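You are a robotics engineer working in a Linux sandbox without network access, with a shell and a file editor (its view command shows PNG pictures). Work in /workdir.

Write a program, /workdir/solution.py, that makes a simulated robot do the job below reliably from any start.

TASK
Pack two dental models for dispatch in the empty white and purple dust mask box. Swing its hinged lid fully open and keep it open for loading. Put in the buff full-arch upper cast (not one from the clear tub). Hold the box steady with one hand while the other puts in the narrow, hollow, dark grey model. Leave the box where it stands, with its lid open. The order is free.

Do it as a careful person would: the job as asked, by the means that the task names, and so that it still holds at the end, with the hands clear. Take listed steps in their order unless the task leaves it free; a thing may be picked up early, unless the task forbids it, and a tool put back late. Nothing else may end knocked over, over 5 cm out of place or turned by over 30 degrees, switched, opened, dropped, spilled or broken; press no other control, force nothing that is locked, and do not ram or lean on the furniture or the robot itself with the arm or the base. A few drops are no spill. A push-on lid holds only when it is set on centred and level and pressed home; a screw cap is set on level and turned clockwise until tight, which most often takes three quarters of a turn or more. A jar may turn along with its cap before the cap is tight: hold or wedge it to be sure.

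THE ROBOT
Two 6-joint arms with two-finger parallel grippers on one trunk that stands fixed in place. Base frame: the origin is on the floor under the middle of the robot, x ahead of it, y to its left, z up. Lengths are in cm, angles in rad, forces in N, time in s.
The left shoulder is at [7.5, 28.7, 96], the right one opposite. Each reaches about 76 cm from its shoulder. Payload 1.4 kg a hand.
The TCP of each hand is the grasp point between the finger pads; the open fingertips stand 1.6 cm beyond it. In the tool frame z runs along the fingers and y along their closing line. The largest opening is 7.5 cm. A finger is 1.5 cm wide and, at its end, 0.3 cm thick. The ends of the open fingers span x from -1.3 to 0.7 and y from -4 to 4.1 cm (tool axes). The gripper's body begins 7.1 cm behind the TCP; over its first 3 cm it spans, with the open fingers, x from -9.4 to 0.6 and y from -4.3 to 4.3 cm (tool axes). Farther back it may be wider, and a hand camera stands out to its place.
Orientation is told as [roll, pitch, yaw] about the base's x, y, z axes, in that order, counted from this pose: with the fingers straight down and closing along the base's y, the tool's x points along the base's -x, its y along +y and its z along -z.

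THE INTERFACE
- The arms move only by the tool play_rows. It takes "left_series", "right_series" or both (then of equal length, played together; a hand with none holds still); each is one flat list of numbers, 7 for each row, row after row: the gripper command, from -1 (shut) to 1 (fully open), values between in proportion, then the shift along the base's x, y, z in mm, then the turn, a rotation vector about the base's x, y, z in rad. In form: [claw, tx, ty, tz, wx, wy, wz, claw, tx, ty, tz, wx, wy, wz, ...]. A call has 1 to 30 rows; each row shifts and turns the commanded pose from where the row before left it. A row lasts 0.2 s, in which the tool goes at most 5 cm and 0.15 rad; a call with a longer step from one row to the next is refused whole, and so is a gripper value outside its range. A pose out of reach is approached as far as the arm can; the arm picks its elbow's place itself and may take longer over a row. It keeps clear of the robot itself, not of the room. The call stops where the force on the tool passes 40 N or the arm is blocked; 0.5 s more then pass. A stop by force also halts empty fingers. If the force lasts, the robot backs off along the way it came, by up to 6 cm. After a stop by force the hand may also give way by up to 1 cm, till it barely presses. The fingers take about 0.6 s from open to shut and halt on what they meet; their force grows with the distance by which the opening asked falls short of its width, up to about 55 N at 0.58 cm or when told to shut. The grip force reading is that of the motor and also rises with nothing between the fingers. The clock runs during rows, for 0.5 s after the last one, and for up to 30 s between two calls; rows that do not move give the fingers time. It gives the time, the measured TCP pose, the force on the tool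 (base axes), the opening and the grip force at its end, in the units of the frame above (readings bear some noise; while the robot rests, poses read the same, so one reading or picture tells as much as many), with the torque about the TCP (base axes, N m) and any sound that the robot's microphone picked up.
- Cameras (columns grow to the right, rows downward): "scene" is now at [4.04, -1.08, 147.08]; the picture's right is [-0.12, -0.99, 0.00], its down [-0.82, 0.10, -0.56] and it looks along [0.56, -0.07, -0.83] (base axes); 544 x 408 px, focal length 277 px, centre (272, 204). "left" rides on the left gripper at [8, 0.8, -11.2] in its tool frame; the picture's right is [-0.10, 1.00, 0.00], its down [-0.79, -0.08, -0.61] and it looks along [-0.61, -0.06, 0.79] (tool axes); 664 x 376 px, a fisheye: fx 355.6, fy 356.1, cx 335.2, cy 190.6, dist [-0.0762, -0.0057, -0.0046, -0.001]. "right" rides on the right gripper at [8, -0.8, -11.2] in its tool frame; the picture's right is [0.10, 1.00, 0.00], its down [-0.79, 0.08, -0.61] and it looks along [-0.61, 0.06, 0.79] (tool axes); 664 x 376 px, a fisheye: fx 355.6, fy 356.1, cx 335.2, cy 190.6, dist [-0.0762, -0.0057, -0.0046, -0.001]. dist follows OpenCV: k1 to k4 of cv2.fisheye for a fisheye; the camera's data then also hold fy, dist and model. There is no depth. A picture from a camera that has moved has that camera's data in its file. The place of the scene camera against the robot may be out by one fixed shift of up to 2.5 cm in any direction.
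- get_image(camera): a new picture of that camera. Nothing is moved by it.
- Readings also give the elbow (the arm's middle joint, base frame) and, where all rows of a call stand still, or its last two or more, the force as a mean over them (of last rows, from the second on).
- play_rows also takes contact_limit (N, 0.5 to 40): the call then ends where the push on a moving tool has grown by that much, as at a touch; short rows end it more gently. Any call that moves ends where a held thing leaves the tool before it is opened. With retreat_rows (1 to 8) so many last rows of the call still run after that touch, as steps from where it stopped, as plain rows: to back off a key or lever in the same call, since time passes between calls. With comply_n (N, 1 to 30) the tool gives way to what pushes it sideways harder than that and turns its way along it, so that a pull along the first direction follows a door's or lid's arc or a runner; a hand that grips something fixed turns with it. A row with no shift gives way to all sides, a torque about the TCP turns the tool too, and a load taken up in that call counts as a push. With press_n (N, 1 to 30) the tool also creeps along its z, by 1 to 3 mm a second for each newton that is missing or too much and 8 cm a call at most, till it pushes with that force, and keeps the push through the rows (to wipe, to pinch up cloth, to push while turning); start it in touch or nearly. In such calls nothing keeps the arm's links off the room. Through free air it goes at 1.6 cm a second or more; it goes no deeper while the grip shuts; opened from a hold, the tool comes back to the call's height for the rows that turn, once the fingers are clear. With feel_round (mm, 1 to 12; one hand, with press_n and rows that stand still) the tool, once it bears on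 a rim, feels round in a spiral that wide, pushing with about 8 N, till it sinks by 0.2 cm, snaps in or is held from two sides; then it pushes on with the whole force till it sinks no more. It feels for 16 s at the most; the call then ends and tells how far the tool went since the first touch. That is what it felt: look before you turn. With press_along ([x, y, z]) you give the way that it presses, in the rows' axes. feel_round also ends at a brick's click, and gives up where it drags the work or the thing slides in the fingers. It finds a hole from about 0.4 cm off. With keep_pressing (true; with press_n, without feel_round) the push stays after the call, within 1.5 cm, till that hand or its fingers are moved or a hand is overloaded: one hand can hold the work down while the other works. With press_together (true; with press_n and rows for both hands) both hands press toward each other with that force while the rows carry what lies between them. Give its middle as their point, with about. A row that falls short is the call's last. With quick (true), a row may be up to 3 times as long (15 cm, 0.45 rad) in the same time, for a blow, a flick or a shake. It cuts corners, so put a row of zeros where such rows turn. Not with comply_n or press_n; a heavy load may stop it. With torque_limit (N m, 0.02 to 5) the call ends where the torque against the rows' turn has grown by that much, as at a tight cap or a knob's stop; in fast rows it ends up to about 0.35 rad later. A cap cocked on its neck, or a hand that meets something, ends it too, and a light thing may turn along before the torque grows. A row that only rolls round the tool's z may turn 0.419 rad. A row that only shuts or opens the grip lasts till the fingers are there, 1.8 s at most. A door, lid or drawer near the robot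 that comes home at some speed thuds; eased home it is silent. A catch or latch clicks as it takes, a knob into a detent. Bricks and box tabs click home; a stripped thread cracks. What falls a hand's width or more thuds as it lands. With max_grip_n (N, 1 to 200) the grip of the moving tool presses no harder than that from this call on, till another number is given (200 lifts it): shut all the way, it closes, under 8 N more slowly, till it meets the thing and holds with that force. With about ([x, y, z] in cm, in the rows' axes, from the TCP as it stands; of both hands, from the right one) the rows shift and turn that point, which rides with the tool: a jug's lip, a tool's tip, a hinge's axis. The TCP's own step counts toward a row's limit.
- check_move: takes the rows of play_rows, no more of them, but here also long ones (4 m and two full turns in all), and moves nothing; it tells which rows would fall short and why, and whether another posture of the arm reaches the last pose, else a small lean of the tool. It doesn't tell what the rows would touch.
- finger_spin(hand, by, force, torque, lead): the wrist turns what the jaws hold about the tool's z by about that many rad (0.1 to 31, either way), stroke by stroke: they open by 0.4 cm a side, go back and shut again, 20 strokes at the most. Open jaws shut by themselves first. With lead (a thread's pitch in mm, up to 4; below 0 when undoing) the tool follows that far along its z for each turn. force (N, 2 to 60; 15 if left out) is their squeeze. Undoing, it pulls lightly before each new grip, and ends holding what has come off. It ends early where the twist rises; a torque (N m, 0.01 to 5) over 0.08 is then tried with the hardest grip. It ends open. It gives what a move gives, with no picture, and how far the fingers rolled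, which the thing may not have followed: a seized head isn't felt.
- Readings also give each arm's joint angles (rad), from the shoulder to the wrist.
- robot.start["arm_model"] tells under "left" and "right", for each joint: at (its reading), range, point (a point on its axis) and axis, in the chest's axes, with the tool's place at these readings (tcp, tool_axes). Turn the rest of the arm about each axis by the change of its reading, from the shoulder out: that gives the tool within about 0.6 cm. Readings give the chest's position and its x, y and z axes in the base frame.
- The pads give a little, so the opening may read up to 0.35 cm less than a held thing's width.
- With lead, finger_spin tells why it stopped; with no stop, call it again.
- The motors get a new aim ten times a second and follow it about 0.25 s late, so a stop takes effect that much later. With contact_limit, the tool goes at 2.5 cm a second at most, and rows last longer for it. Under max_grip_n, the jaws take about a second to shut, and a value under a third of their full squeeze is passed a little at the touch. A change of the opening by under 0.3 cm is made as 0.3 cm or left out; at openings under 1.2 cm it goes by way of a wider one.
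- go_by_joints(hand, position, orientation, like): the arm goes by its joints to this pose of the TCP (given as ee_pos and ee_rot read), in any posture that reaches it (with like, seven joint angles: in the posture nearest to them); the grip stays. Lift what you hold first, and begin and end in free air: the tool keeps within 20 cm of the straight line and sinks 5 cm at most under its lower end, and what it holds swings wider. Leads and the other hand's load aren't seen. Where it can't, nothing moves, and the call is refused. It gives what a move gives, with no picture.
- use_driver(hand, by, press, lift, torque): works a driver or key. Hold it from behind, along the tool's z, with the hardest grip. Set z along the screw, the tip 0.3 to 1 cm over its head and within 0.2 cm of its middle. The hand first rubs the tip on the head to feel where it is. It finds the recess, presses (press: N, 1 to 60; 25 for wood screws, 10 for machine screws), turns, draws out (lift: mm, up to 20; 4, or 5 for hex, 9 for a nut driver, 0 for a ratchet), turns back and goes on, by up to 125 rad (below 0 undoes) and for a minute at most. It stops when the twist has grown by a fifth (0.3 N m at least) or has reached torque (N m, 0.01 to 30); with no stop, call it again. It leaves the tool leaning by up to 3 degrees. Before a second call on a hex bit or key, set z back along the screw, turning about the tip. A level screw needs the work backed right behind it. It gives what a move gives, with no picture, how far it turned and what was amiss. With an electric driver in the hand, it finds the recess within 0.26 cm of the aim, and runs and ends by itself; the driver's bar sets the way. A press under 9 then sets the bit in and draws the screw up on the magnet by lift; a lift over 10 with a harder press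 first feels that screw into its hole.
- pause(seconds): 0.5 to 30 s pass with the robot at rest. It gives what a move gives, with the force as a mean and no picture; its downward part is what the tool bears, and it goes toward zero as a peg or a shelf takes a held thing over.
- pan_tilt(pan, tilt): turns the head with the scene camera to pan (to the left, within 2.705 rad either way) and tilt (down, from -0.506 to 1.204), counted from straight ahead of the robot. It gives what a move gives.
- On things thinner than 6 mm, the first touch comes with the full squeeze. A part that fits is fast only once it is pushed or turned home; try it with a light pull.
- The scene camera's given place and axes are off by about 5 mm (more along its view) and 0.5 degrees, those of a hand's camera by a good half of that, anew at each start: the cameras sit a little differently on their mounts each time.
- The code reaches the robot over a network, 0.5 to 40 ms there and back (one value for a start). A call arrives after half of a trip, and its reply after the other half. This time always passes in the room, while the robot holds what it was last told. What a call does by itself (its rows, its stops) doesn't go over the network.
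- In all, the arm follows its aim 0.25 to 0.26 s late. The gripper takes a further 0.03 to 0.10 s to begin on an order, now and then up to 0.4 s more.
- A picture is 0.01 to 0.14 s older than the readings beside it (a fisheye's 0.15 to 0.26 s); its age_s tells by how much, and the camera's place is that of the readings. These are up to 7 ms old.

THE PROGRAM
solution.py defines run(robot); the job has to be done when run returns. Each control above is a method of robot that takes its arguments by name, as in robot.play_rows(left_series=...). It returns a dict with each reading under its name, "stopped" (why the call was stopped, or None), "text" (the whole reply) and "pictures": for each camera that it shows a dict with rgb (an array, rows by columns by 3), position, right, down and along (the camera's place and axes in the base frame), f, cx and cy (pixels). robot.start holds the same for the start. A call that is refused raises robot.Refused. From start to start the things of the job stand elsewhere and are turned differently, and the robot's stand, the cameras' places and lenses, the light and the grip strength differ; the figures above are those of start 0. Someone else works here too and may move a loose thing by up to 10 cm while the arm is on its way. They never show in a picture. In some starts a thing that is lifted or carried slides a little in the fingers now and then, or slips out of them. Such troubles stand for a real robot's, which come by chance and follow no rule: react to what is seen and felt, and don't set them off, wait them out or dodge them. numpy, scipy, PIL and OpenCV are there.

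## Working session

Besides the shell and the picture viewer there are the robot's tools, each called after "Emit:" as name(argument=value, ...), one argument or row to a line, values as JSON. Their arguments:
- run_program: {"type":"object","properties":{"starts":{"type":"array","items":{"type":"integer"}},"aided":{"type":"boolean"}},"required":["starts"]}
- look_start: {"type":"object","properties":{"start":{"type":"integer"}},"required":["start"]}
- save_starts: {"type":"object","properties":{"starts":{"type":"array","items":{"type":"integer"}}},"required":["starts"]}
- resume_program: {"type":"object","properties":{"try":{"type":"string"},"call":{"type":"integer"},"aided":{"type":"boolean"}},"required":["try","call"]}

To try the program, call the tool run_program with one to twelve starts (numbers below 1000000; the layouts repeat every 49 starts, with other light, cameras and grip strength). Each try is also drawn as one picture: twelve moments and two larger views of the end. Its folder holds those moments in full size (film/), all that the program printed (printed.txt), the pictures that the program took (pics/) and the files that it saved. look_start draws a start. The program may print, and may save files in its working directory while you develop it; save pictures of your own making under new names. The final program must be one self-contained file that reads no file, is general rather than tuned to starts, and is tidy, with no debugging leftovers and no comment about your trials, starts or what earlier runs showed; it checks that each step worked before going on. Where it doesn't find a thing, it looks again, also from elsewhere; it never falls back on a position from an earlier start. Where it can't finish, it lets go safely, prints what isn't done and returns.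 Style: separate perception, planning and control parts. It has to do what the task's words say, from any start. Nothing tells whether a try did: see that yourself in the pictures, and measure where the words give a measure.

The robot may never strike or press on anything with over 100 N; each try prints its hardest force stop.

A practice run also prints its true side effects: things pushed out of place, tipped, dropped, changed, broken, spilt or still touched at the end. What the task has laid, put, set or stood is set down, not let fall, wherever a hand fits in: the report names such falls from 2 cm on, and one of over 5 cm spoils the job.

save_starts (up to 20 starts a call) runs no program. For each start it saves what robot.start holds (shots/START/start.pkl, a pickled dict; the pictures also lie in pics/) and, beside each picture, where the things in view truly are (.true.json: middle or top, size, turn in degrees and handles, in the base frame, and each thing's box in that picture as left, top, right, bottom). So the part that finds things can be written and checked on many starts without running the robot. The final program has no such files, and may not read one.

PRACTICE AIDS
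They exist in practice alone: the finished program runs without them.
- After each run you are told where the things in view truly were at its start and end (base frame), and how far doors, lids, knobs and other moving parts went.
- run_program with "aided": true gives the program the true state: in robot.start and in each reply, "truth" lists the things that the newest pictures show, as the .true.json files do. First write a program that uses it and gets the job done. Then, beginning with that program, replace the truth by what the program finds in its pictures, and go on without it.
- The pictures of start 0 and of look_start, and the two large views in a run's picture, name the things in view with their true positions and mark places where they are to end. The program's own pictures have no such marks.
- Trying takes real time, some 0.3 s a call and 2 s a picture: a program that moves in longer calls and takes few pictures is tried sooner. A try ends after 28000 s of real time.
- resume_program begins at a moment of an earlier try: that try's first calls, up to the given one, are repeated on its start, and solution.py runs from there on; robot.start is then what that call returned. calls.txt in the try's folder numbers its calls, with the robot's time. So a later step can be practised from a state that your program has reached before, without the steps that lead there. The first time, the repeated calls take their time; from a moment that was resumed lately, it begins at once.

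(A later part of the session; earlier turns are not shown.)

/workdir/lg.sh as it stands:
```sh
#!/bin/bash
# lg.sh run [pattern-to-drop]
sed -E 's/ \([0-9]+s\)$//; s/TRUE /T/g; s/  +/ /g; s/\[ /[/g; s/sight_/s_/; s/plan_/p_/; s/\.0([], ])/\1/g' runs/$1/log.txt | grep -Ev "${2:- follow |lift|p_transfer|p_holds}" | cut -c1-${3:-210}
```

```bash
cd /workdir && cat src/b_see.py
```

```text
# =====================================================================================
# Perception
# =====================================================================================

@dataclass(frozen=True)
class Offset:
    """How a tool or the head camera truly lies against its reading: a shift, and a turn about its origin."""
    shift: np.ndarray
    turn: np.ndarray

    def true(self, read):
        return read[0] + self.shift, rotation(self.turn) @ read[1]


NO_OFFSET = Offset(np.zeros(3), np.zeros(3))


class Bias:
    """How far an arm's joints truly stand from their readings: overall, and round the posture last measured.

    Before any measurement the biases may be large, but only such as leave the fingertips near their reading.
    """
    MOUNT_PLAY = np.diag([0.12] * 3 + [0.005] * 3) ** 2

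    def __init__(self, side):
        self.side = side
        spots = np.array([(x, -JOINT_SIGN[side] * y, z) for x in (25, 45) for y in (10, 30) for z in (80, 100)], float)
        slopes = np.array([jacobian(side, joints)[:3] for joints in posture(side, (spots, np.array([FINGERS_DOWN] * 8)))])
        self.covariance = np.linalg.inv(np.eye(6) / 0.06 ** 2 + (transposed(slopes) @ slopes).mean(0) / 0.35 ** 2)
        self.local_play = 0.04 * self.covariance + np.eye(6) * 0.005 ** 2
        self.overall = self.local = np.zeros(6)

    @staticmethod
    def _offset(read, true):
        return Offset(true[0] - read[0], turn_between(read[1], true[1]))

    def offset(self, view):
        return self._offset(view.tool, pose_at(self.side, view.joints + self.local))

    def expect(self, view):
        """The tool's offset in a view by the overall bias, and its covariance."""
        slope = jacobian(self.side, view.joints + self.overall)
        return (self._offset(view.tool, pose_at(self.side, view.joints + self.overall)),
                slope @ (self.covariance + self.local_play) @ slope.T + self.MOUNT_PLAY)

    def take_in(self, view, sighting):
        """A Kalman step, from a sighting that was fitted with expect as its prior."""
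        expected, doubt = self.expect(view)
        gain = np.linalg.solve(doubt, jacobian(self.side, view.joints + self.overall)).T
        surprise = gain @ np.concatenate([sighting.offset.shift - expected.shift, sighting.offset.turn - expected.turn])
        self.local = self.overall + (self.covariance + self.local_play) @ surprise
        self.overall = self.overall + self.covariance @ surprise
        self.covariance = self.covariance - self.covariance @ gain @ (doubt - sighting.doubt) @ gain.T @ self.covariance


class View:
    """One picture with its camera. A hand's camera also knows the tool's pose and joints as read, and its gap.

    own marks the pixels that the robot itself covers; arms are balls round those that may be in the way.
    """

    def __init__(self, picture, arms=(), tool=None, joints=None, gap=FULL_GAP, mount=np.zeros(3)):
        self.pose = (np.asarray(picture["position"], float) + (0 if tool is None else tool[1] @ mount),
                     np.stack([unit(picture[k]) for k in ("right", "down", "along")], 1))
        self.focal = np.array([picture["f"], picture.get("fy", picture["f"])], float)
        self.bend = np.asarray(picture["dist"], float) if picture.get("model") == "fisheye" else None
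        self.centre = np.array([picture["cx"], picture["cy"]], float) - 0.5
        self.tool, self.joints, self.gap = tool, joints, gap
        self.rgb = np.asarray(picture["rgb"])
        self.shape = self.rgb.shape[:2]
        self.own = self._own_hand() if tool is not None else np.zeros(self.shape, bool)
        for centres, radii in arms:
            self.own |= self._behind(centres, radii)
        self._measure_colours()

    def _measure_colours(self):
        """Lightness, redness and blueness as logarithms against the bright, plain surroundings."""
        smooth = cv2.GaussianBlur(self.rgb.astype(np.float32), (0, 0), 0.7 if self.bend is None else 1.0)
        logs = np.log(smooth + 6)
        value = smooth.mean(2)
        plain = ~self.own & (value > np.percentile(value[~self.own], 45)) & (value < 240)
        if not plain.any():
            plain = ~self.own
        red, blue, light = logs[..., 0] - logs[..., 1], logs[..., 2] - logs[..., 1], np.log(value + 6)
        self.red, self.blue, self.light = (c - np.median(c[plain]) for c in (red, blue, light))
        self.purple = np.clip(np.minimum(self.blue, 3 * (self.red + 0.12)) / 0.45, 0, 1)
        self.dark = ndimage.binary_opening((self.light < -0.85) & (self.blue < 0.22), iterations=1)

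    def _own_hand(self):
        """The pixels that the camera's own hand covers, and those outside the lens's circle."""
        mask = np.zeros(self.shape, np.uint8)
        pieces = [np.array(outline((-9.5, -4.4), (0.9, 4.4), -7.0, 1) + outline((-9.5, -4.4), (0.9, 4.4), -10, 1))]
        for sign in (-1, 1):
            rings = [np.array(outline((low, self.gap / 2), (high, self.gap / 2 + thick), z, 1)) * [1, sign, 1]
                     for z, low, high, thick in FINGER]
            pieces += [np.vstack(pair) for pair in zip(rings, rings[1:])]
        for piece in pieces:
            pixels = self.pixels(carried(self.tool, piece))
            cv2.fillConvexPoly(mask, cv2.convexHull(np.round(pixels).astype(np.int32)), 1)
        rows, columns = np.indices(self.shape)
        rim = np.hypot(columns - self.centre[0], rows - self.centre[1]) > 0.9 * self.focal[0]
        return (cv2.dilate(mask, np.ones((11, 11), np.uint8)) > 0) | rim

    def _behind(self, centres, radii):
        """The pixels that a set of balls covers."""
        rows, columns = np.indices(self.shape)[:, ::2, ::2]
        toward = centres - self.pose[0]
        grazing = np.sqrt(np.maximum((toward ** 2).sum(1) - radii ** 2, 1))
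        covered = (self.rays(np.stack([columns, rows], -1)) @ toward.T > grazing).any(-1)
        return covered.repeat(2, 0).repeat(2, 1)[:self.shape[0], :self.shape[1]]

    def camera(self, offset=NO_OFFSET):
        """The camera's pose once the offset of what carries it is allowed for."""
        if self.tool is None:
            return offset.true(self.pose)
        return compose(offset.true(self.tool), compose(inverse(self.tool), self.pose))

    def pixels(self, points, camera=None):
        position, axes = camera or self.pose
        local = (points - position) @ axes
        if self.bend is None:
            flat = local[..., :2] / np.maximum(local[..., 2:], 1e-3)
        else:
            radius = np.hypot(local[..., 0], local[..., 1]) + 1e-9
            angle = np.arctan2(radius, local[..., 2])
            flat = local[..., :2] * (angle * self._stretch(np.minimum(angle, 1.2)) / radius)[..., None]
        return flat * self.focal + self.centre

    def rays(self, pixels, camera=None):
        flat = (np.asarray(pixels, float) - self.centre) / self.focal
        if self.bend is None:
            local = unit(np.concatenate([flat, np.ones_like(flat[..., :1])], -1))
        else:
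            angle = bent = np.linalg.norm(flat, axis=-1, keepdims=True) + 1e-9
            for _ in range(6):
                angle = bent / self._stretch(np.minimum(angle, 1.2))
            local = np.concatenate([flat / bent * np.sin(angle), np.cos(angle)], -1)
        return local @ (camera or self.pose)[1].T

    def _stretch(self, angle):
        square = angle * angle
        k = self.bend
        return 1 + square * (k[0] + square * (k[1] + square * (k[2] + square * k[3])))

    def on_level(self, pixels, height, camera=None):
        """Where the rays through these pixels meet a level plane."""
        position = (camera or self.pose)[0]
        rays = self.rays(pixels, camera)
        return position + rays * ((height - position[2]) / np.minimum(rays[..., 2], -0.02))[..., None]

    def sample(self, image, pixels, outside=0.0):
        """An image's values at pixel positions of any leading shape."""
        flat = np.clip(pixels.reshape(-1, 2), -9, 9999).astype(np.float32)
        count = len(flat)
        flat = np.concatenate([flat, np.zeros((512 - count % 512, 2), np.float32)]).reshape(-1, 512, 2)
        values = cv2.remap(np.asarray(image, np.float32), flat, None, cv2.INTER_LINEAR,
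                           borderMode=cv2.BORDER_CONSTANT, borderValue=(outside,) * 4)
        return values.reshape((-1,) + image.shape[2:])[:count].reshape(pixels.shape[:-1] + image.shape[2:])


# The outline of a finger as its own camera sees it: tool x, y beyond the pad, z.
FINGER_OUTLINE = np.array([[0.6, 1.9, -4.0], [0.55, 1.57, -3.0], [0.5, 1.2, -2.0], [0.45, 0.89, -1.0], [0.4, 0.72, 0.0],
                           [0.33, 0.58, 1.0], [0.3, 0.48, 1.5], [0.3, 0.3, 1.72], [0.2, 0.12, 1.7], [-0.5, 0.0, 1.55],
                           [-1.35, 0.0, 0.35], [-2.25, 0.0, -1.2]])


def mount_shift(view):
    """How far a hand's camera sits from its told place (tool axes), judged by the open fingers' outline."""
    knots = np.arange(len(FINGER_OUTLINE))
    line = np.stack([np.interp(np.arange(0, knots[-1], 0.2), knots, column) for column in FINGER_OUTLINE.T], 1)
    rng = np.random.default_rng(0)
    shifts = rng.normal(size=(1500, 3)) * 0.3
    for reach in (5, 4, 3, 2.5, 2, 2, 2):
        score = -0.5 * (shifts ** 2).sum(1)
        for sign in (-1, 1):
            points = (line + [0, view.gap / 2, 0]) * [1, sign, 1]
            pixels = view.pixels(carried(view.tool, points - shifts[:, None]))
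            tangent = unit(np.gradient(pixels, axis=1))
            outward = reach * sign * np.stack([-tangent[..., 1], tangent[..., 0]], -1)
            outward *= np.sign(((pixels - pixels.mean(1, keepdims=True)) * outward).sum())
            contrast = view.sample(view.light, pixels + outward) - view.sample(view.light, pixels - outward)
            score += np.clip(contrast, -0.2, 1.2).sum(1)
        best = shifts[np.argsort(-score)[:30]]
        shifts = np.vstack([best, best.repeat(10, 0) + rng.normal(size=(300, 3)) * 0.015 * reach])
    return best[:10].mean(0)


# ---------------------------------------------------------------- the box

def wall_wave(x):
    """Height of the purple wave along the foot of the long walls."""
    return 1.72 - 0.34 * np.sin(1.5 * np.pi * (x / HALF_LENGTH + 1))


def lid_wave(x):
    """Depth of the purple wave along the lid's free edge."""
    return 2.8 - 0.47 * np.sin(1.5 * np.pi * (x / HALF_LENGTH + 1))


def box_surface(origin, rays, lid):
    """For rays in the box's frame: how far off they meet it, on which face (0: none), and if on purple."""
    reach = np.full(rays.shape[:-1], np.inf)
    face = np.zeros(rays.shape[:-1], int)
    purple = np.zeros(rays.shape[:-1], bool)
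    to_lid = inverse(lid_pose(lid))
    body = (origin, rays, (-HALF_LENGTH, -HALF_WIDTH, 0), (HALF_LENGTH, HALF_WIDTH, RIM))
    cover = (to_lid[0] + to_lid[1] @ origin, rays @ to_lid[1].T, (-HALF_LENGTH, -LID_DEPTH, 0), (HALF_LENGTH, 0, CARD))
    number = 0
    for is_lid, (start, along, low, high) in enumerate((body, cover)):
        for axis in range(3):
            for upper in (0, 1):
                number += 1
                if not is_lid and axis == 2 and upper:
                    continue
                step = along[..., axis]
                distance = ((high if upper else low)[axis] - start[axis]) / np.where(np.abs(step) < 1e-9, 1e-9, step)
                point = start + along * distance[..., None]
                hit = (distance > 0) & (distance < reach)
                for other in {0, 1, 2} - {axis}:
                    hit &= (point[..., other] >= low[other]) & (point[..., other] <= high[other])
                outer = (step < 0) == bool(upper)
                if is_lid:
                    inked = (axis == 2 and bool(upper)) & (point[..., 1] + LID_DEPTH < lid_wave(point[..., 0]))
                else:
                    inked = (axis == 0) | ((axis == 1) & (point[..., 2] < wall_wave(point[..., 0])))
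                reach[hit], face[hit], purple[hit] = distance[hit], number, (inked & outer)[hit]
    return reach, face, purple


@lru_cache(maxsize=None)
def box_edges(spacing):
    """Points along the box's edges and printed lines, a point further along each, and which lie on the lid."""
    lines = []

    def add(function, length, on_lid=False):
        count = max(2, int(length / spacing))
        for share in (np.arange(count) + 0.5) / count:
            lines.append((*function(2 * share - 1), *function(2 * share - 0.998), on_lid))

    for sign in (-1, 1):
        for z in (0, RIM):
            add(lambda t: (t * HALF_LENGTH, sign * HALF_WIDTH, z), 2 * HALF_LENGTH)
            add(lambda t: (sign * HALF_LENGTH, t * HALF_WIDTH, z), 2 * HALF_WIDTH)
        for end in (-1, 1):
            add(lambda t: (end * HALF_LENGTH, sign * HALF_WIDTH, RIM * (t + 1) / 2), RIM)
        add(lambda t: (t * HALF_LENGTH, sign * HALF_WIDTH, wall_wave(t * HALF_LENGTH)), 2 * HALF_LENGTH)
        add(lambda t: (sign * HALF_LENGTH, HALF_WIDTH * (t - 1), CARD), LID_DEPTH, True)
        add(lambda t: (t * HALF_LENGTH, HALF_WIDTH * (sign - 1), CARD), 2 * HALF_LENGTH, True)
    add(lambda t: (t * HALF_LENGTH, lid_wave(t * HALF_LENGTH) - LID_DEPTH, CARD), 2 * HALF_LENGTH, True)
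    lines = np.array(lines, float)
    return lines[:, :3], lines[:, 3:6], lines[:, 6] > 0


SURE, LIKELY = 0.62, 0.46


@dataclass(frozen=True)
class Sighting:
    """The box as one camera saw it, that camera's offset with its covariance, and how well the picture bore it out."""
    box: Box
    offset: Offset
    doubt: np.ndarray
    support: float
    share: float

    def borne_out(self, share):
        return self.share >= share and self.support >= 50 * share


class BoxFitter:
    """Lays the box's edges onto a picture. The state is x, y, yaw, lid, offset shift, offset turn."""

    def __init__(self, view):
        self.view = view
        self.edges = box_edges(0.45 if view.tool is not None else 0.6)
        blocked = view.own | ndimage.binary_dilation(view.dark, iterations=2 if view.tool is None else 4)
        self.layers = np.dstack([view.light, 1.5 * view.red, 1.5 * view.blue, view.purple])
        self.free = (~blocked).astype(np.float32)

    @staticmethod
    def _join(box, offset):
        return np.concatenate([[box.x, box.y, box.yaw, box.lid], offset.shift, offset.turn])

    @staticmethod
    def _split(state):
        return Box(*state[:4]), Offset(state[4:7], state[7:])

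    def _locate(self, state):
        """The edge points in the box's frame, the camera in that frame, and the points' pixels."""
        box, offset = self._split(state)
        camera = compose(inverse(box.pose), self.view.camera(offset))
        points, ahead, on_lid = self.edges
        both = np.stack([points, ahead])
        both[:, on_lid] = carried(lid_pose(box.lid), both[:, on_lid])
        return both[0], camera, self.view.pixels(both, camera)

    def _profiles(self, state, span):
        """For each edge point in sight: how its pixel moves with the state, and the contrast across it."""
        view = self.view
        points, camera, (pixels, ahead) = self._locate(state)
        tangent = unit(ahead - pixels)
        normal = np.stack([-tangent[:, 1], tangent[:, 0]], 1)
        aside = 1.0 if view.tool is None else 1.8
        probes = np.stack([pixels, pixels - aside * normal, pixels + aside * normal])
        reach, face, purple = box_surface(camera[0], view.rays(probes, camera), state[3])
        distance = np.linalg.norm(points - camera[0], axis=1)
        ink = purple[2].astype(float) - purple[1]
        seen = (reach[0] > distance - 0.35) & ((face[1] != face[2]) | (ink != 0))
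        seen &= view.sample(self.free, pixels) > (0.5 if span < 8 else -1)
        seen &= (np.abs(pixels - view.centre) < view.centre + span / 2).all(1)
        moves = np.stack([((self._locate(state + 1e-3 * step)[2][0] - pixels) * normal).sum(1) * 1e3
                          for step in np.eye(len(state))], 1)[seen]
        across = np.arange(-span - 1, span + 2)
        along = np.array([-1.0, 0, 1]) * (1 if view.tool is None else 2.5)
        grid = (pixels[seen, None, None] + across[:, None, None] * normal[seen, None, None]
                + along[:, None] * tangent[seen, None, None])
        colours = view.sample(self.layers, grid).mean(2)
        free = view.sample(self.free, grid).min(2) > 0.99
        free = free[:, 2:] & free[:, :-2]
        change = colours[:, 2:] - colours[:, :-2]
        plain = np.linalg.norm(change[..., :3], axis=-1)
        inked = np.maximum(change[..., 3] * ink[seen, None], 0)
        faint = 0.06 if view.tool is None else 0.03
        plain, inked = plain ** 2 / (plain ** 2 + faint ** 2), inked / (inked + 0.12)
        is_ink = (ink[seen] != 0)[:, None]
        response = np.where(is_ink, 0.35 * plain + 1.25 * inked, 0.8 * plain * (np.abs(change[..., 3]) < 0.15))
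        steep = np.where(is_ink, np.abs(change[..., 3]), 0) + np.linalg.norm(change[..., :3], axis=-1)
        return moves, response * free, steep * free, free, is_ink[:, 0], pixels[seen]

    def _search(self, state, prior, whiten, span, scale, rng):
        """A wide search over small motions of all the edges at once."""
        moves, response, _, free, _, _ = self._profiles(state, span)
        if len(moves) < 10:
            return state
        response = np.where(free, response, 0.2)
        rows = np.arange(len(moves))
        steps = scale * rng.normal(size=(3000, len(state))) @ np.linalg.inv(whiten).T
        steps[0] = 0
        for blur in (span / 7, span / 11, span / 18, span / 30):
            table = ndimage.maximum_filter1d(response, 1 + 2 * int(blur / 2), axis=1)
            table = np.pad(ndimage.gaussian_filter1d(table, max(blur / 2, 0.7), axis=1), ((0, 0), (1, 1)), constant_values=0.1)
            for _ in range(2):
                columns = np.clip(np.round(steps @ moves.T).astype(int) + span + 1, 0, 2 * span + 2)
                score = table[rows, columns].sum(1) - 0.8 * (((state + steps - prior) @ whiten.T) ** 2).sum(1)
                best = steps[np.argsort(-score)[:60]]
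                picks = rng.integers(0, len(best), (3, 700))
                steps = np.vstack([best, best[picks[0]] + 0.55 * (best[picks[1]] - best[picks[2]])])
        return state + best[0]

    def _polish(self, state, prior, whiten, span):
        """One weighted least-squares step onto the nearest strong edges."""
        moves, response, steep, free, is_ink, _ = self._profiles(state, span)
        information = whiten.T @ whiten
        if len(moves) < 10:
            return state, information, 0.0, 0.0
        across = np.arange(-span, span + 1)
        rows = np.arange(len(moves))
        peak = np.argmax(response * np.sqrt(steep) * np.exp(-(across / span) ** 2), 1).clip(1, 2 * span - 1)
        before, at, after = (steep[rows, peak + k] for k in (-1, 0, 1))
        shift = across[peak] + np.clip((after - before) / np.maximum(2 * (2 * at - before - after), 1e-6), -0.5, 0.5)
        strength = response[rows, peak] * (free[rows, peak - 1] & free[rows, peak + 1])
        step = np.zeros(len(state))
        for width in (span, span / 2, span / 3, span / 3):
            weight = 0.15 * strength ** 2 / (1 + ((shift - moves @ step) / width) ** 2) ** 2
            total = information + moves.T @ (moves * weight[:, None])
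            step = np.linalg.solve(total, moves.T @ (weight * shift) + information @ (prior - state))
        agreeing = strength * (np.abs(shift - moves @ step) < 1.3)
        return state + step, total, agreeing.sum(), agreeing.sum() / np.where(is_ink, 1.3, 0.7).sum()

    def fit(self, box, spread, offset, doubt=1e-8 * np.eye(6), tries=2):
        """The best sighting near a guess: a box with the spreads of its place, yaw and lid, an offset with its covariance."""
        prior = self._join(box, offset)
        whiten = np.linalg.inv(np.linalg.cholesky(block_diag(np.diag(np.square([spread[0], *spread])), doubt)))
        rng = np.random.default_rng(0)
        spans = (56, 24, 10) if self.view.tool is not None else (10,)
        best = None
        for attempt in range(tries + 1):
            state = prior
            for span in spans if attempt else spans[-1:]:
                state = self._search(state, prior, whiten, span, 1.2 * span / spans[0], rng)
            for span in (5, 4, 3, 3):
                state, information, support, share = self._polish(state, prior, whiten, span)
            merit = support * share - ((whiten @ (state - prior)) ** 2).sum()
            if best is None or merit > best[0]:
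                best = merit, Sighting(*self._split(state), np.linalg.inv(information)[4:, 4:], support, share)
        return best[1]

    def evidence(self, box, offset):
        """How much of the box's edges stands out in the picture, less a share for all that should."""
        _, response, _, free, _, pixels = self._profiles(self._join(box, offset), 4)
        gain = response[:, 3:6].max(1) - 0.5 * response[:, [0, 1, 7, 8]].mean(1) - 0.3
        overlap = np.exp(-((pixels[:, None] - pixels) ** 2).sum(-1) / 6).sum(1)
        return float((gain / overlap)[free[:, 4]].sum())


def ink_match(view, box, offset, span):
    """Slide the box's purple print over the picture: how well it matches at best, and the box there."""
    camera = view.camera(offset)
    middle = np.round(view.pixels(box.middle + 2 * UP, camera)).astype(int)
    half = int(16 * view.focal[0] / np.linalg.norm(box.middle - camera[0]))
    steps = np.arange(-half, half + 1)
    grid = np.stack(np.meshgrid(steps, steps), -1) + middle
    local = compose(inverse(box.pose), camera)
    _, face, purple = box_surface(local[0], view.rays(grid, local), box.lid)
    ink = cv2.GaussianBlur(purple.astype(np.float32), (0, 0), 1.2)
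    near = cv2.dilate((face > 0).astype(np.float32), np.ones((13, 13), np.uint8))
    steps = np.arange(-half - span, half + span + 1)
    seen = view.sample(cv2.GaussianBlur(view.purple, (0, 0), 0.9), np.stack(np.meshgrid(steps, steps), -1) + middle)
    match = 2 * cv2.matchTemplate(seen, ink, cv2.TM_CCORR)
    match /= cv2.matchTemplate(seen ** 2, near, cv2.TM_CCORR) + (ink ** 2).sum() + 5
    _, score, _, corner = cv2.minMaxLoc(match)
    height = box.middle[2] + 2
    shift = view.on_level(middle + np.array(corner) - span, height, camera) - view.on_level(middle, height, camera)
    return score, replace(box, x=box.x + shift[0], y=box.y + shift[1])


def search_box(view, offset, lids, yaws=np.arange(0, 2 * np.pi, np.pi / 18)):
    """Look for the box all over a picture of the head camera, with its lid near one of the given angles."""
    camera = view.camera(offset)
    mass = cv2.GaussianBlur(ndimage.minimum_filter(view.purple * (view.light > -1.9), 2) ** 2, (0, 0), 7)
    rows, columns = np.indices(view.shape)
    spots = view.on_level(np.stack([columns, rows], -1), BENCH_Z + RIM / 2, camera)
    mass[np.hypot(spots[..., 0] - 55, spots[..., 1]) > 45] = 0
    x, y, _ = spots[np.unravel_index(np.argmax(mass), mass.shape)]
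    guesses = [ink_match(view, Box(x, y, yaw, lid), offset, 36) for yaw in yaws for lid in lids]
    guesses = sorted(guesses, key=lambda guess: -guess[0])[:6]
    fitter = BoxFitter(view)
    found = []
    for _, guess in guesses:
        guess = ink_match(view, guess, offset, 6)[1]
        sighting = fitter.fit(guess, (0.8, 0.1, 0.25 if len(lids) > 1 else 0.02), offset, tries=1)
        found.append((ink_match(view, sighting.box, offset, 1)[0] + sighting.share, sighting))
    merit, sighting = max(found, key=lambda pair: pair[0])
    return sighting if merit > 0.9 else None


LID_GUESSES = np.linspace(0, LID_STOP, 12)


def track_box(view, offset, box):
    """Find the box again in a picture of the head camera, with its lid at any angle."""
    fitter = BoxFitter(view)

    def ink(sighting):
        return ink_match(view, sighting.box, offset, 1)[0]

    sightings = [fitter.fit(replace(box, lid=lid), (0.7, 0.08, 0.08), offset, tries=1) for lid in LID_GUESSES]
    best = max(sightings, key=lambda s: fitter.evidence(s.box, offset) + 30 * ink(s) + 0.035 * s.support * s.share)
    return best if best.share > 0.55 and ink(best) > 0.5 else None


def lid_angle(view, prior, overview, head_offset, box):
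    """The angle that a hand's and the head's pictures bear out together; from one side alone, two can look alike."""
    close, far = BoxFitter(view), BoxFitter(overview)
    sightings = [close.fit(replace(box, lid=lid), (0.01, 0.001, 0.08), *prior, 1) for lid in LID_GUESSES]
    return max(sightings, key=lambda s: close.evidence(s.box, s.offset) + far.evidence(s.box, head_offset)).box.lid


def align_hands(views, priors, box):
    """A sighting for each hand of the one box, either way round, that fits both hands' pictures best."""
    fitters = {side: BoxFitter(view) for side, view in views.items()}
    results = []
    for turn in (0.0, np.pi):
        guess = replace(box, yaw=wrapped(box.yaw + turn))
        alone = [fitter.fit(guess, (1.4, 0.05, 0.002), *priors[side], 4) for side, fitter in fitters.items()]
        weights = [(sighting.support * sighting.share) ** 2 + 1 for sighting in alone]
        guess = Box(*np.average([(s.box.x, s.box.y, s.box.yaw) for s in alone], 0, weights))
        both = {side: fitter.fit(guess, (0.01, 0.001, 0.002), *priors[side], 6) for side, fitter in fitters.items()}
        results.append((sum(sighting.support * sighting.share for sighting in both.values()), both))
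    return max(results, key=lambda result: result[0])[1]
```

```bash
cd /workdir && cat t_calstat.py; cat dev/hooks.py; cat build.py; ls runs | tail -15
```

```text
import glob,re,sys,numpy as np
N=lambda s:np.array([float(x) for x in re.findall(r'-?\d+\.?\d*',s)])
for f in sorted(sum((glob.glob(f'runs/{p}*/log.txt') for p in sys.argv[1:]),[])):
    T=open(f).read();m=re.search(r'calibrate box (\S+) (\S+).*?TRUE \[(.*?)\].*? L\[(.*?)\] R\[(.*?)\]',T)
    if not m: continue
    e=np.array([float(m[1]),float(m[2])])-N(m[3]);o=[]
    for h,k in(('l',4),('r',5)):
        B=[N(x) for x in re.findall(r'sight_box #\d+ '+h+r' box.*?lid \S+ \[(.*?)\] d',T)]
        o.append(np.abs(np.mean(B[-2:],0)-N(m[k])).max() if B else 0)
    E=[(h,np.linalg.norm(N(a)[:2]-N(b)[:2]-e)) for h,a,b in re.findall(r'sight_thing #\d+ (\w) True \[(.*?)\].*?TRUE \[(.*?)\]',T)]
    C=[(h,np.linalg.norm(N(a)-N(b)-[*e,-.1])) for h,a,b in re.findall(r'sight_closely #\d+ (\w) True \[(.*?)\].*?TRUE \[(.*?)\]',T)]
    mx=lambda E,h:max([v for k,v in E if k==h],default=0)
    print(f"{f[6:8]}/{f.split('start')[1][:-8]:>3} box {np.linalg.norm(e):.1f} dB {o[0]:.1f} {o[1]:.1f} th {mx(E,'l'):.1f} {mx(E,'r'):.1f} cl {mx(C,'l'):.1f} {mx(C,'r'):.1f}")

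# ---- dev hooks
import pickle,time,traceback
np.set_printoptions(precision=2,suppress=True,linewidth=200)
LOG=open('log.txt','w');G={'n':0,'truth':{},'calls':0,'job':None}
def log(*a):
    _print(f"[{G['calls']}]",*a,file=LOG);LOG.flush()
def _truth(o):
    for t in o.get('truth') or []: G['truth'][t['name']]=t
class _Robot:
    def __init__(s,r): s.r=r;s.start=r.start;s.Refused=r.Refused;_truth(r.start)
    def __getattr__(s,n):
        def f(**k):
            o=getattr(s.r,n)(**k);G['calls']+=1;_truth(o)
            ex=[l for l in o.get('text','').split('\n') if l and not l.startswith(('time','left','right','chest','head','truth'))]
            ex+=[l for l in o.get('text','').split('\n') if 'short' in l and l not in ex]
            if n=='play_rows' and (ex or o['stopped']): log('  NOTE',str(ex)[:300],o['stopped'])
            if G.get('watch') and n=='play_rows': log('   lift',tb(),G['truth']['dust mask box']['centre'][2],o['left_ee_pos'],o['right_ee_pos'])
            if n=='get_image':
                G['n']+=1;c=k['camera'];j=G['job']
                pickle.dump(dict(cam=o['pictures'][c],name=c,read={k:v for k,v in j.body.reading.items() if k not in('pictures','truth')},truth=dict(G['truth']),
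                  box=None if j.box is None else (j.box.x,j.box.y,j.box.yaw,j.box.lid),head=(j.head_offset.shift,j.head_offset.turn),bias={h:(b.overall,b.local,b.covariance) for h,b in j.body.biases.items()},mounts=j.body.mounts,things={k.name:v for k,v in j.things.items()}),open(f"snap{G['n']:02d}_{c}.pkl",'wb'))
            return o
        return f
def tb():
    b=G['truth'].get('dust mask box');l=G['truth'].get('dust mask box lid')
    return f"TRUE {b['centre'][:2]} {b['yaw']} t{b['tilt']} lid {l['now']}" if b and l else ''
def fb(b): return f"box {b.x:.1f} {b.y:.1f} {np.degrees(b.yaw):.0f} lid {np.degrees(b.lid):.0f}"
def fo(j,h): return f"{np.degrees(j.body.biases[h].local).round(1)}"
def wrap(owner,name,after):
    old=getattr(owner,name) if owner else globals()[name]
    def new(*a,**k):
        t=time.time();r=old(*a,**k);m=after(r,*a,**k)
        if m: log(name,m,f'({time.time()-t:.0f}s)')
        return r
    setattr(owner,name,new) if owner else globals().__setitem__(name,new)
_fit=BoxFitter.fit
def fit(s,*a,**k):
    r=_fit(s,*a,**k);G.setdefault('fits',[]).append(r);return r
BoxFitter.fit=fit
def lastfits():
    F=G.pop('fits',[]);F=sorted(F,key=lambda s:-s.support*s.share)[:2];return ' '.join(f'<{f.support:.0f} {f.share:.2f} l{np.degrees(f.box.lid):.0f}>' for f in F)
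def tt(shape):
    t=G['truth'].get({CAST:'buff upper cast',MODEL:'hollow printed model'}[shape]);return f"TRUE {t['centre']} {t['yaw']} t{t['tilt']}" if t else ''
def fp(p): return f"{p[0].round(1)} {np.degrees(np.arctan2(p[1][1,0],p[1][0,0])):.0f} up{p[1][2,2]:.1f}"
def fth(j): return ' '.join(k.name[0]+fp(p) for k,p in j.things.items())
wrap(Worker,'calibrate',lambda r,j:f"{fb(j.box)} {tb()} L{fo(j,'left')} R{fo(j,'right')} H{j.head_offset.shift} {lastfits()} "+fth(j))
wrap(Worker,'survey',lambda r,j:f"#{G['n']} {fb(j.box)} {tb()} {lastfits()} {fth(j)} | {tt(CAST)} {tt(MODEL)}")
wrap(Worker,'sight_box',lambda r,j,side,*a,**k:f"#{G['n']} {side[0]} {fb(j.box)} {tb()} {fo(j,side)} d{pose_at(side,j.body.joints(side))[0]-pose_at(side,j.body.read_joints(side)+G.get('pb',{}).get(side,0))[0]} {lastfits()}")
wrap(Worker,'sight_thing',lambda r,j,side,shape,*a:f"#{G['n']} {side[0]} {r} {fp(j.things[shape]) if r else ''} {tt(shape)}")
wrap(Worker,'sight_closely',lambda r,j,side,shape,*a:f"#{G['n']} {side[0]} {r} {fp(j.things[shape]) if r else ''} {tt(shape)}")
wrap(Worker,'sight_in_box',lambda r,j,side,shape,*a:f"#{G['n']} {side[0]} {r} {fp(j.things[shape]) if r else ''} {tt(shape)} {tb()} {lastfits()}")
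wrap(None,'plan_roles',lambda r,room,shape,*a:f"{shape.name} {r.side[0]} {r.cost:.1f} "+(f"{'pinch' if r.hold.gap else 'press'} {r.hold.cost:.1f}" if r.hold else ''))
wrap(Job,'steady',lambda r,j,*a:tb())
_print=print
def print(*a): log('PRINT',*a,lastfits(),tb());_print(*a)
JL=[]
_pl=Body._play
def pl(s,rows,**k):
    q0={h:s.read_joints(h) for h in rows}
    try: _pl(s,rows,**k)
    finally:
        for h in rows: JL.append((G['calls'],h,q0[h],s.arms[h].aim.copy(),s.read_joints(h),s.arms[h].heading.copy(),np.zeros(6),len(rows[h])))
Body._play=pl
_cr=Job.crack_lid
def cr(s):
    G['crack']=True
    try: _cr(s)
    finally: G['crack']=False
Job.crack_lid=cr
_fo=Body.follow
def fol(s,ways,pace=3.5,free=True):
    global ROWS_PER_CALL
    G['watch']=G.get('crack') and pace in(.9,.7)
    if G['watch'] and SPLIT: ROWS_PER_CALL=2
    try: _fo(s,ways,pace,free)
    finally: ROWS_PER_CALL=30;G['watch']=False
Body.follow=fol
SPLIT=False
wrap(None,'plan_path',lambda r,room,side,*a:r[1]>1 and f"{side[0]} cost {r[1]:.1f}")
wrap(None,'plan_look',lambda r,room,side,*a,**k:r[1]>3 and f"{side[0]} cost {r[1]:.1f}")
wrap(None,'plan_crack',lambda c,*a:f"{c.cost:.2f} ang {np.degrees(c.angle):.0f} "+' '.join(f"{k.point[:2].round(1)} b{np.degrees(np.arcsin(k.away[2])):.0f}" for k in c.contacts.values()))
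wrap(None,'plan_stroke',lambda c,*a:f"{c.side[0]} {c.cost:.2f} ->{np.degrees(c.angle):.0f}")
for n in('plan_transfer',): wrap(None,n,lambda c,room,side,shape,*a,**k:f"{side[0]} {shape.name} {c.cost:.2f} fall {c.fall:.1f} at {fp(compose(c.place.pose,c.held))}")
wrap(None,'plan_holds',lambda H,*a:' '.join(f"{'pinch' if h.gap else 'press'} {h.cost:.1f} {h.move.pose[0][:2].round()}" for h in H[:3]))
wrap(Body,'set_gap',lambda r,b,gaps,force=200,*a:force<100 and ' '.join(f"{h[0]} gap {b.gap(h)} F {b.reading[h+'_grasp_force']}" for h in gaps))
def _ferr(r,b,ways,pace=0,free=True):
    E={h:tip_of(b.pose(h))-tip_of(pose_at(h,w[-1])) for h,w in ways.items()}
    if VERBOSE or (not free and G.get('crack')) or max(np.linalg.norm(e) for e in E.values())>1.0: return ' '.join(f"{h[0]} {e}" for h,e in E.items())
wrap(Body,'follow',_ferr)
VERBOSE=False
_de=Worker.descend
def de(s,side,move,*steps):
    E=[];g=Worker.glide
    def gl(j,goals,*a,**k): g(j,goals,*a,**k);E.append(tip_of(j.body.pose(side))-tip_of(goals[side]))
    Worker.glide=gl
    try: _de(s,side,move,*steps)
    finally: Worker.glide=g;log('descend',side[0],' '.join(str(e.round(1)) for e in E))
Worker.descend=de
wrap(Worker,'bear_on',lambda r,j,m,f:' '.join(f"{h[0]} {r[h]:.1f} {tip_of(j.body.pose(h))-tip_of(v.at(r[h]))}" for h,v in m.items()))
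_ti=Bias.take_in
def ti(s,*a): G.setdefault('pb',{})[s.side]=s.local;_ti(s,*a)
Bias.take_in=ti
_sg=Body.set_gap
def sg(s,gaps,force=200,rows=2):
    shot=force<100 and SHOTS
    if shot: s.view(*gaps)
    _sg(s,gaps,force,rows)
    if shot: s.view(*gaps);log('  shots',G['n']-1,G['n'],tt(CAST),tt(MODEL))
Body.set_gap=sg
SHOTS=True
_init=Job.__init__
def init(s,r): _init(s,r);G['job']=s
Job.__init__=init
_run=run
def run(robot):
    try: _run(_Robot(robot))
    except Exception:
        log(traceback.format_exc());print(traceback.format_exc()[-600:])
    pickle.dump(JL,open('joints.pkl','wb'))
    log('END',G['job'].body.reading['time'])
wrap(None,'bars_the_holder',lambda r,*a:r and 'STEADY FIRST')
wrap(None,'lid_angle',lambda r,*a:f"{np.degrees(r):.0f}")
import sys,glob
s=''.join(open(f).read() for f in sorted(glob.glob('/workdir/src/[a-e]*.py')))
for f in sys.argv[1:]: s+=open(f'/workdir/dev/{f}.py').read()
open('/workdir/solution.py','w').write(s);compile(s,'s','exec');print(len(s.split('\n')),'lines')
034_start49
035_start49
036_start49
037_start49
038_start49
039_start103
039_start115
039_start117
039_start122
039_start134
039_start158
039_start159
039_start49
039_start59
039_start71
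```

```bash
cd /workdir && ./lg.sh 039_start115 'lift|follow|shots' 190 | head -70; python t_calstat.py 029 030 039
```

```text
[12] calibrate box 61.1 0.6 39 lid 0 T[61.5, 0.2] 39 t0 lid -0 L[-1.9 -0.5 1.5 -1.9 -4. -2.3] R[0.5 2.1 -3.3 3.7 2. 1.2] H[0.8 0.29 -0.22] <338 0.91 l-0> <325 0.93 l0> b[44.3 -8.8 75.3] 36 u
[12] p_crack 0.00 ang 41 [-4.4 4.6] b12 [-5.1 -4.6] b16
[15] s_box #5 l box 61.1 0.6 39 lid 0 T[61.5, 0.2] 39 t0 lid -0 [-0.5 -2.1 3.7 -2.5 -1.4 -1.7] d[-0.72 -0.52 -0.05] <150 0.97 l-0>
[17] s_box #6 r box 61.1 0.6 39 lid 0 T[61.5, 0.2] 39 t0 lid -0 [1. 1.8 -3.4 3.9 2.6 1.9] d[-0.04 0.3 0.2 ] <140 0.81 l0>
[27] bear_on l -1.5 [-0.41 0.58 0.24] r -0.9 [0.41 -0.78 0.08]
[32] survey #7 box 61.5 0.3 37 lid 50 T[61.8, -0.1] 37 t0 lid 46.9 <264 0.87 l47> <262 0.87 l50> b[44.6 -9.1 75.3] 34 up1 d[40.6 13.6 75.3] 77 up1 | T[45.1, -9.2, 75.4] 40 t0 T[41.4, 13.5, 7
[32] p_stroke r 0.00 ->119
[34] lid_angle 48
[35] s_box #9 r box 61.5 0.3 37 lid 47 T[61.8, -0.1] 37 t0 lid 46.9 [0.6 1.5 -2.4 3.7 1.8 1.8] d[-0.39 -0.14 0.03] <210 0.78 l48> <204 0.76 l47>
[43] survey #10 box 61.2 0.5 37 lid 108 T[61.8, 0] 37 t0 lid 110 <203 0.71 l108> <203 0.70 l111> b[44.5 -9.1 75.3] 47 up1 d[40.9 13.6 75.3] 81 up1 | T[45.1, -9.2, 75.4] 40 t0 T[41.4, 13.5, 7
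[43] p_stroke l 0.00 ->119
[46] lid_angle 108
[47] s_box #12 l box 61.2 0.5 37 lid 108 T[61.8, 0] 37 t0 lid 110 [-0.3 -2.2 4.6 -4.2 -3.1 0.6] d[-0.51 -0.51 -0.79] <233 0.76 l108> <228 0.74 l108>
[55] survey #13 box 61.2 0.5 38 lid 110 T[61.8, 0] 37 t0 lid 109.9 <217 0.79 l111> <212 0.74 l108> b[44.4 -9. 75.3] 39 up1 d[40.9 13.6 75.3] 81 up1 | T[45.1, -9.2, 75.4] 40 t0 T[41.4, 13.5, 
[55] p_transfer l dark model 3.30 fall 2.9 at [-3.2 -1.8 4.3] 86 up0.9
[55] p_holds pinch 0 [2. -5.] pinch 0.4 [-9. 2.] press 5 [-8. -3.]
[55] p_transfer l dark model 15.79 fall 2.4 at [6.2 0.2 3.9] 141 up-0.1
[55] p_transfer l dark model 15.76 fall 2.4 at [6.2 0.2 3.8] 141 up-0.1
[55] p_transfer l dark model 5.70 fall 3.6 at [1.2 -0.4 5. ] 9 up0.9
[55] p_transfer l dark model 4.85 fall 3.3 at [-1.6 -1.6 4.7] 72 up0.6
[55] p_transfer r dark model 0.68 fall 1.4 at [-3.2 0.8 2.8] 95 up0.9
[55] p_holds pinch 0.4 [-9. 1.] press 5 [-8. -0.] press 5 [-7. -6.]
[55] p_transfer r dark model 30.07 fall 3.5 at [-2.1 -1.2 4.9] -2 up-0.0
[55] p_transfer r dark model 30.61 fall 3.8 at [0.1 -0.2 5.2] 138 up0.9
[55] p_transfer r dark model 58.50 fall 4.2 at [0.2 0.9 5.7] -146 up0.4
[55] p_transfer r dark model 25.70 fall 2.8 at [5.6 -0.6 4.2] 124 up0.6
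[55] p_roles dark model l 9.9 press 5.0
[55] p_transfer r buff cast 3.12 fall 3.1 at [2.5 -0.5 4.6] 121 up0.9
[55] p_transfer l buff cast 9.21 fall 3.8 at [-3.3 -0.2 5.2] -2 up1.0
[55] p_roles buff cast r 3.1 
[58] s_thing #14 r True [44.6 -8.2 75.3] 41 up1 T[45.1, -9.2, 75.4] 40 t0
[58] p_transfer r buff cast 3.11 fall 3.1 at [2.5 -0.5 4.5] 121 up0.9
[60] s_closely #15 r True [44.9 -8.7 75.2] 41 up1 T[45.1, -9.2, 75.4] 40 t0
[65] descend r [0.1 0.1 0.2] [0. 0. 0.3] [-0.1 0. -0.1] [-0.2 -0. -0.1] [-0.1 0. 0. ]
[68] set_gap r gap 5.42 F 35.4
[70] NOTE ['stopped in row 7 (right hand): the held thing left the tool; the commanded pose is now the measured one'] stopped in row 7 (right hand): the held thing left the tool; the command
[70] PRINT Setback: stopped in row 7 (right hand): the held thing left the tool; the commanded pose is now the measured one T[61.8, 0] 37 t0 lid 109.9
[72] set_gap r gap 0 F 0.0
[75] survey #20 box 61.2 0.6 38 lid 110 T[61.8, 0] 37 t0 lid 109.9 <214 0.77 l111> <206 0.72 l108> d[40.8 13.6 75.3] 81 up1 b[44.4 -8.7 76. ] 95 up-0.5 | T[45.7, -9.3, 75.4] 52 t0 T[41.4, 13
[75] p_transfer l dark model 3.42 fall 2.8 at [-4.1 -1.6 4.2] 79 up0.8
[75] p_holds pinch 0 [-3. -5.] pinch 0.5 [-9. 0.] press 5 [-8. -3.]
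[75] p_transfer l dark model 16.26 fall 2.3 at [6.3 0.2 3.8] 141 up-0.2
[75] p_transfer l dark model 15.78 fall 2.4 at [6.3 0.3 3.8] 141 up-0.1
[75] p_transfer l dark model 5.18 fall 3.6 at [1.2 -0.4 5.1] 10 up0.8
[75] p_transfer l dark model 5.23 fall 3.7 at [1.6 -0.4 5.1] 10 up0.8
[75] p_transfer r dark model 0.71 fall 1.3 at [-2.8 1. 2.8] 99 up0.9
[75] p_holds pinch 0.4 [-9. 1.] press 5 [-8. -1.] press 5 [-7. -6.]
[75] p_transfer r dark model 32.48 fall 3.4 at [-2.7 -1.7 4.8] -0 up-0.0
[75] p_transfer r dark model 36.33 fall 3.8 at [1.1 -0.3 5.2] 11 up0.7
[75] p_transfer r dark model 51.75 fall 4.5 at [1.6 0. 5.9] 30 up0.9
[75] p_transfer r dark model 37.66 fall 5.9 at [-0.5 -2.9 7.4] -115 up0.3
[75] p_roles dark model l 10.2 press 5.0
[75] p_transfer r buff cast 3.66 fall 3.2 at [-2.2 2.1 4.6] 0 up0.0
[75] p_transfer l buff cast 6.28 fall 3.8 at [-3.1 -0.8 5.2] 67 up-0.4
[75] p_roles buff cast r 3.7 
[78] s_thing #21 r True [45.2 -8.6 75.3] 51 up1 T[45.7, -9.3, 75.4] 52 t0
[78] p_transfer r buff cast 4.26 fall 3.7 at [-2.5 0.6 5.2] -31 up0.7
[80] s_closely #22 r True [45.7 -8.4 75.3] 51 up1 T[45.7, -9.3, 75.4] 52 t0
[85] descend r [-0.1 -0.1 -0.1] [-0. -0.2 -0.1] [-0.1 0. 0.1] [0. 0. 0.] [-0. -0. -0.1]
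[88] set_gap r gap 5.46 F 32.9
[92] s_box #25 r box 61.2 0.6 38 lid 110 T[61.8, 0] 37 t0 lid 109.9 [0.8 1.9 -3. 3.5 1.9 1. ] d[-0.02 0.13 -0.08] <186 0.72 l110>
[98] descend r [-0. 0.1 -0.1] [-0.2 -0.1 -0.3] [0.1 0.1 0.4] [0.2 0.1 -0. ] [-0.1 -0. 0. ] [-0.2 -0.1 -0.4]
[102] set_gap r gap 0 F 4.5
[104] s_in_box #28 r False T[59.5, -0.2, 75.8] -4 t0 T[61.6, 0.1] 37 t0 lid 109.9 <194 0.72 l110>
[106] s_in_box #29 r True [59.2 0.5 75.3] -5 up1 T[59.5, -0.2, 75.8] -4 t0 T[61.6, 0.1] 37 t0 lid 109.9 <126 0.69 l109>
[108] survey #30 box 61.1 0.7 38 lid 110 T[61.6, 0.1] 37 t0 lid 109.9 <216 0.79 l112> <190 0.61 l103> d[40.8 13.8 75.3] 79 up1 b[59.1 0.6 75.3] -5 up1 | T[59.5, -0.2, 75.8] -4 t0 T[41.4, 13.
[108] p_transfer l dark model 3.28 fall 2.8 at [-4.7 -1.6 4.2] 82 up0.6
[108] p_holds pinch 0 [-3. -5.] pinch 0.4 [-9. 2.] press 5 [-8. -3.]
[108] p_transfer l dark model 16.20 fall 2.4 at [6.4 0.2 3.8] 140 up-0.2
[108] p_transfer l dark model 15.87 fall 2.4 at [6.2 0.4 3.9] 141 up-0.1
29/108 box 0.0 dB 0.9 1.5 th 0.4 0.0 cl 0.5 0.0
29/ 61 box 0.4 dB 2.1 0.5 th 0.7 0.8 cl 0.5 0.1
29/ 62 box 0.3 dB 1.8 2.3 th 0.5 0.8 cl 0.3 0.4
29/ 63 box 0.2 dB 0.6 2.0 th 0.1 0.9 cl 0.3 0.7
29/ 77 box 0.5 dB 0.6 0.7 th 1.1 0.0 cl 0.6 0.0
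29/ 78 box 0.1 dB 1.4 1.6 th 1.8 0.4 cl 0.9 0.7
29/ 79 box 0.6 dB 0.8 1.3 th 1.3 0.0 cl 0.8 0.0
29/ 80 box 0.2 dB 1.4 0.9 th 0.3 0.5 cl 0.2 0.5
29/ 81 box 0.9 dB 1.1 1.6 th 1.0 0.3 cl 0.3 0.9
29/ 82 box 0.3 dB 2.0 1.5 th 0.8 3.8 cl 0.8 0.0
29/ 83 box 0.4 dB 1.4 0.6 th 0.5 0.6 cl 0.5 0.5
29/ 99 box 0.3 dB 0.7 0.6 th 1.1 0.2 cl 0.6 0.3
30/108 box 0.1 dB 0.7 1.2 th 0.4 0.0 cl 0.5 0.0
30/109 box 0.6 dB 1.6 1.3 th 0.9 0.4 cl 0.9 0.7
30/110 box 0.2 dB 1.6 2.2 th 0.0 0.9 cl 0.0 0.7
30/ 49 box 0.3 dB 1.2 0.8 th 1.1 0.5 cl 1.6 0.6
30/ 68 box 0.3 dB 0.6 1.1 th 1.1 0.4 cl 0.4 0.3
30/ 71 box 0.1 dB 0.7 1.1 th 0.0 0.0 cl 0.0 0.0
30/ 73 box 0.3 dB 0.8 1.2 th 0.3 0.4 cl 0.6 0.2
30/ 84 box 0.5 dB 0.6 0.2 th 0.8 0.2 cl 0.4 0.4
30/ 85 box 0.2 dB 0.9 0.8 th 0.0 0.4 cl 0.0 0.7
30/ 86 box 0.6 dB 0.8 1.0 th 0.9 1.1 cl 0.7 0.5
30/ 87 box 0.4 dB 0.9 0.8 th 0.8 0.0 cl 0.8 0.0
30/ 88 box 0.2 dB 0.9 0.5 th 0.5 0.3 cl 0.2 0.4
39/103 box 0.1 dB 0.5 1.2 th 0.4 2.1 cl 0.5 1.1
39/115 box 0.6 dB 3.8 0.3 th 2.3 0.8 cl 2.3 1.0
39/117 box 0.2 dB 1.9 0.4 th 1.3 0.0 cl 1.0 0.0
39/122 box 0.3 dB 0.6 1.5 th 0.1 0.4 cl 0.7 0.4
39/134 box 0.4 dB 0.6 1.4 th 0.8 1.1 cl 0.3 0.8
39/158 box 0.9 dB 1.3 1.6 th 1.5 0.5 cl 1.9 1.0
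39/159 box 0.2 dB 0.3 0.5 th 0.0 0.7 cl 0.0 0.8
39/ 49 box 0.3 dB 1.7 1.6 th 0.2 0.3 cl 0.9 0.7
39/ 59 box 0.2 dB 0.8 1.8 th 0.4 1.8 cl 0.5 0.6
39/ 71 box 0.2 dB 0.6 1.1 th 0.9 0.0 cl 0.7 0.0
```

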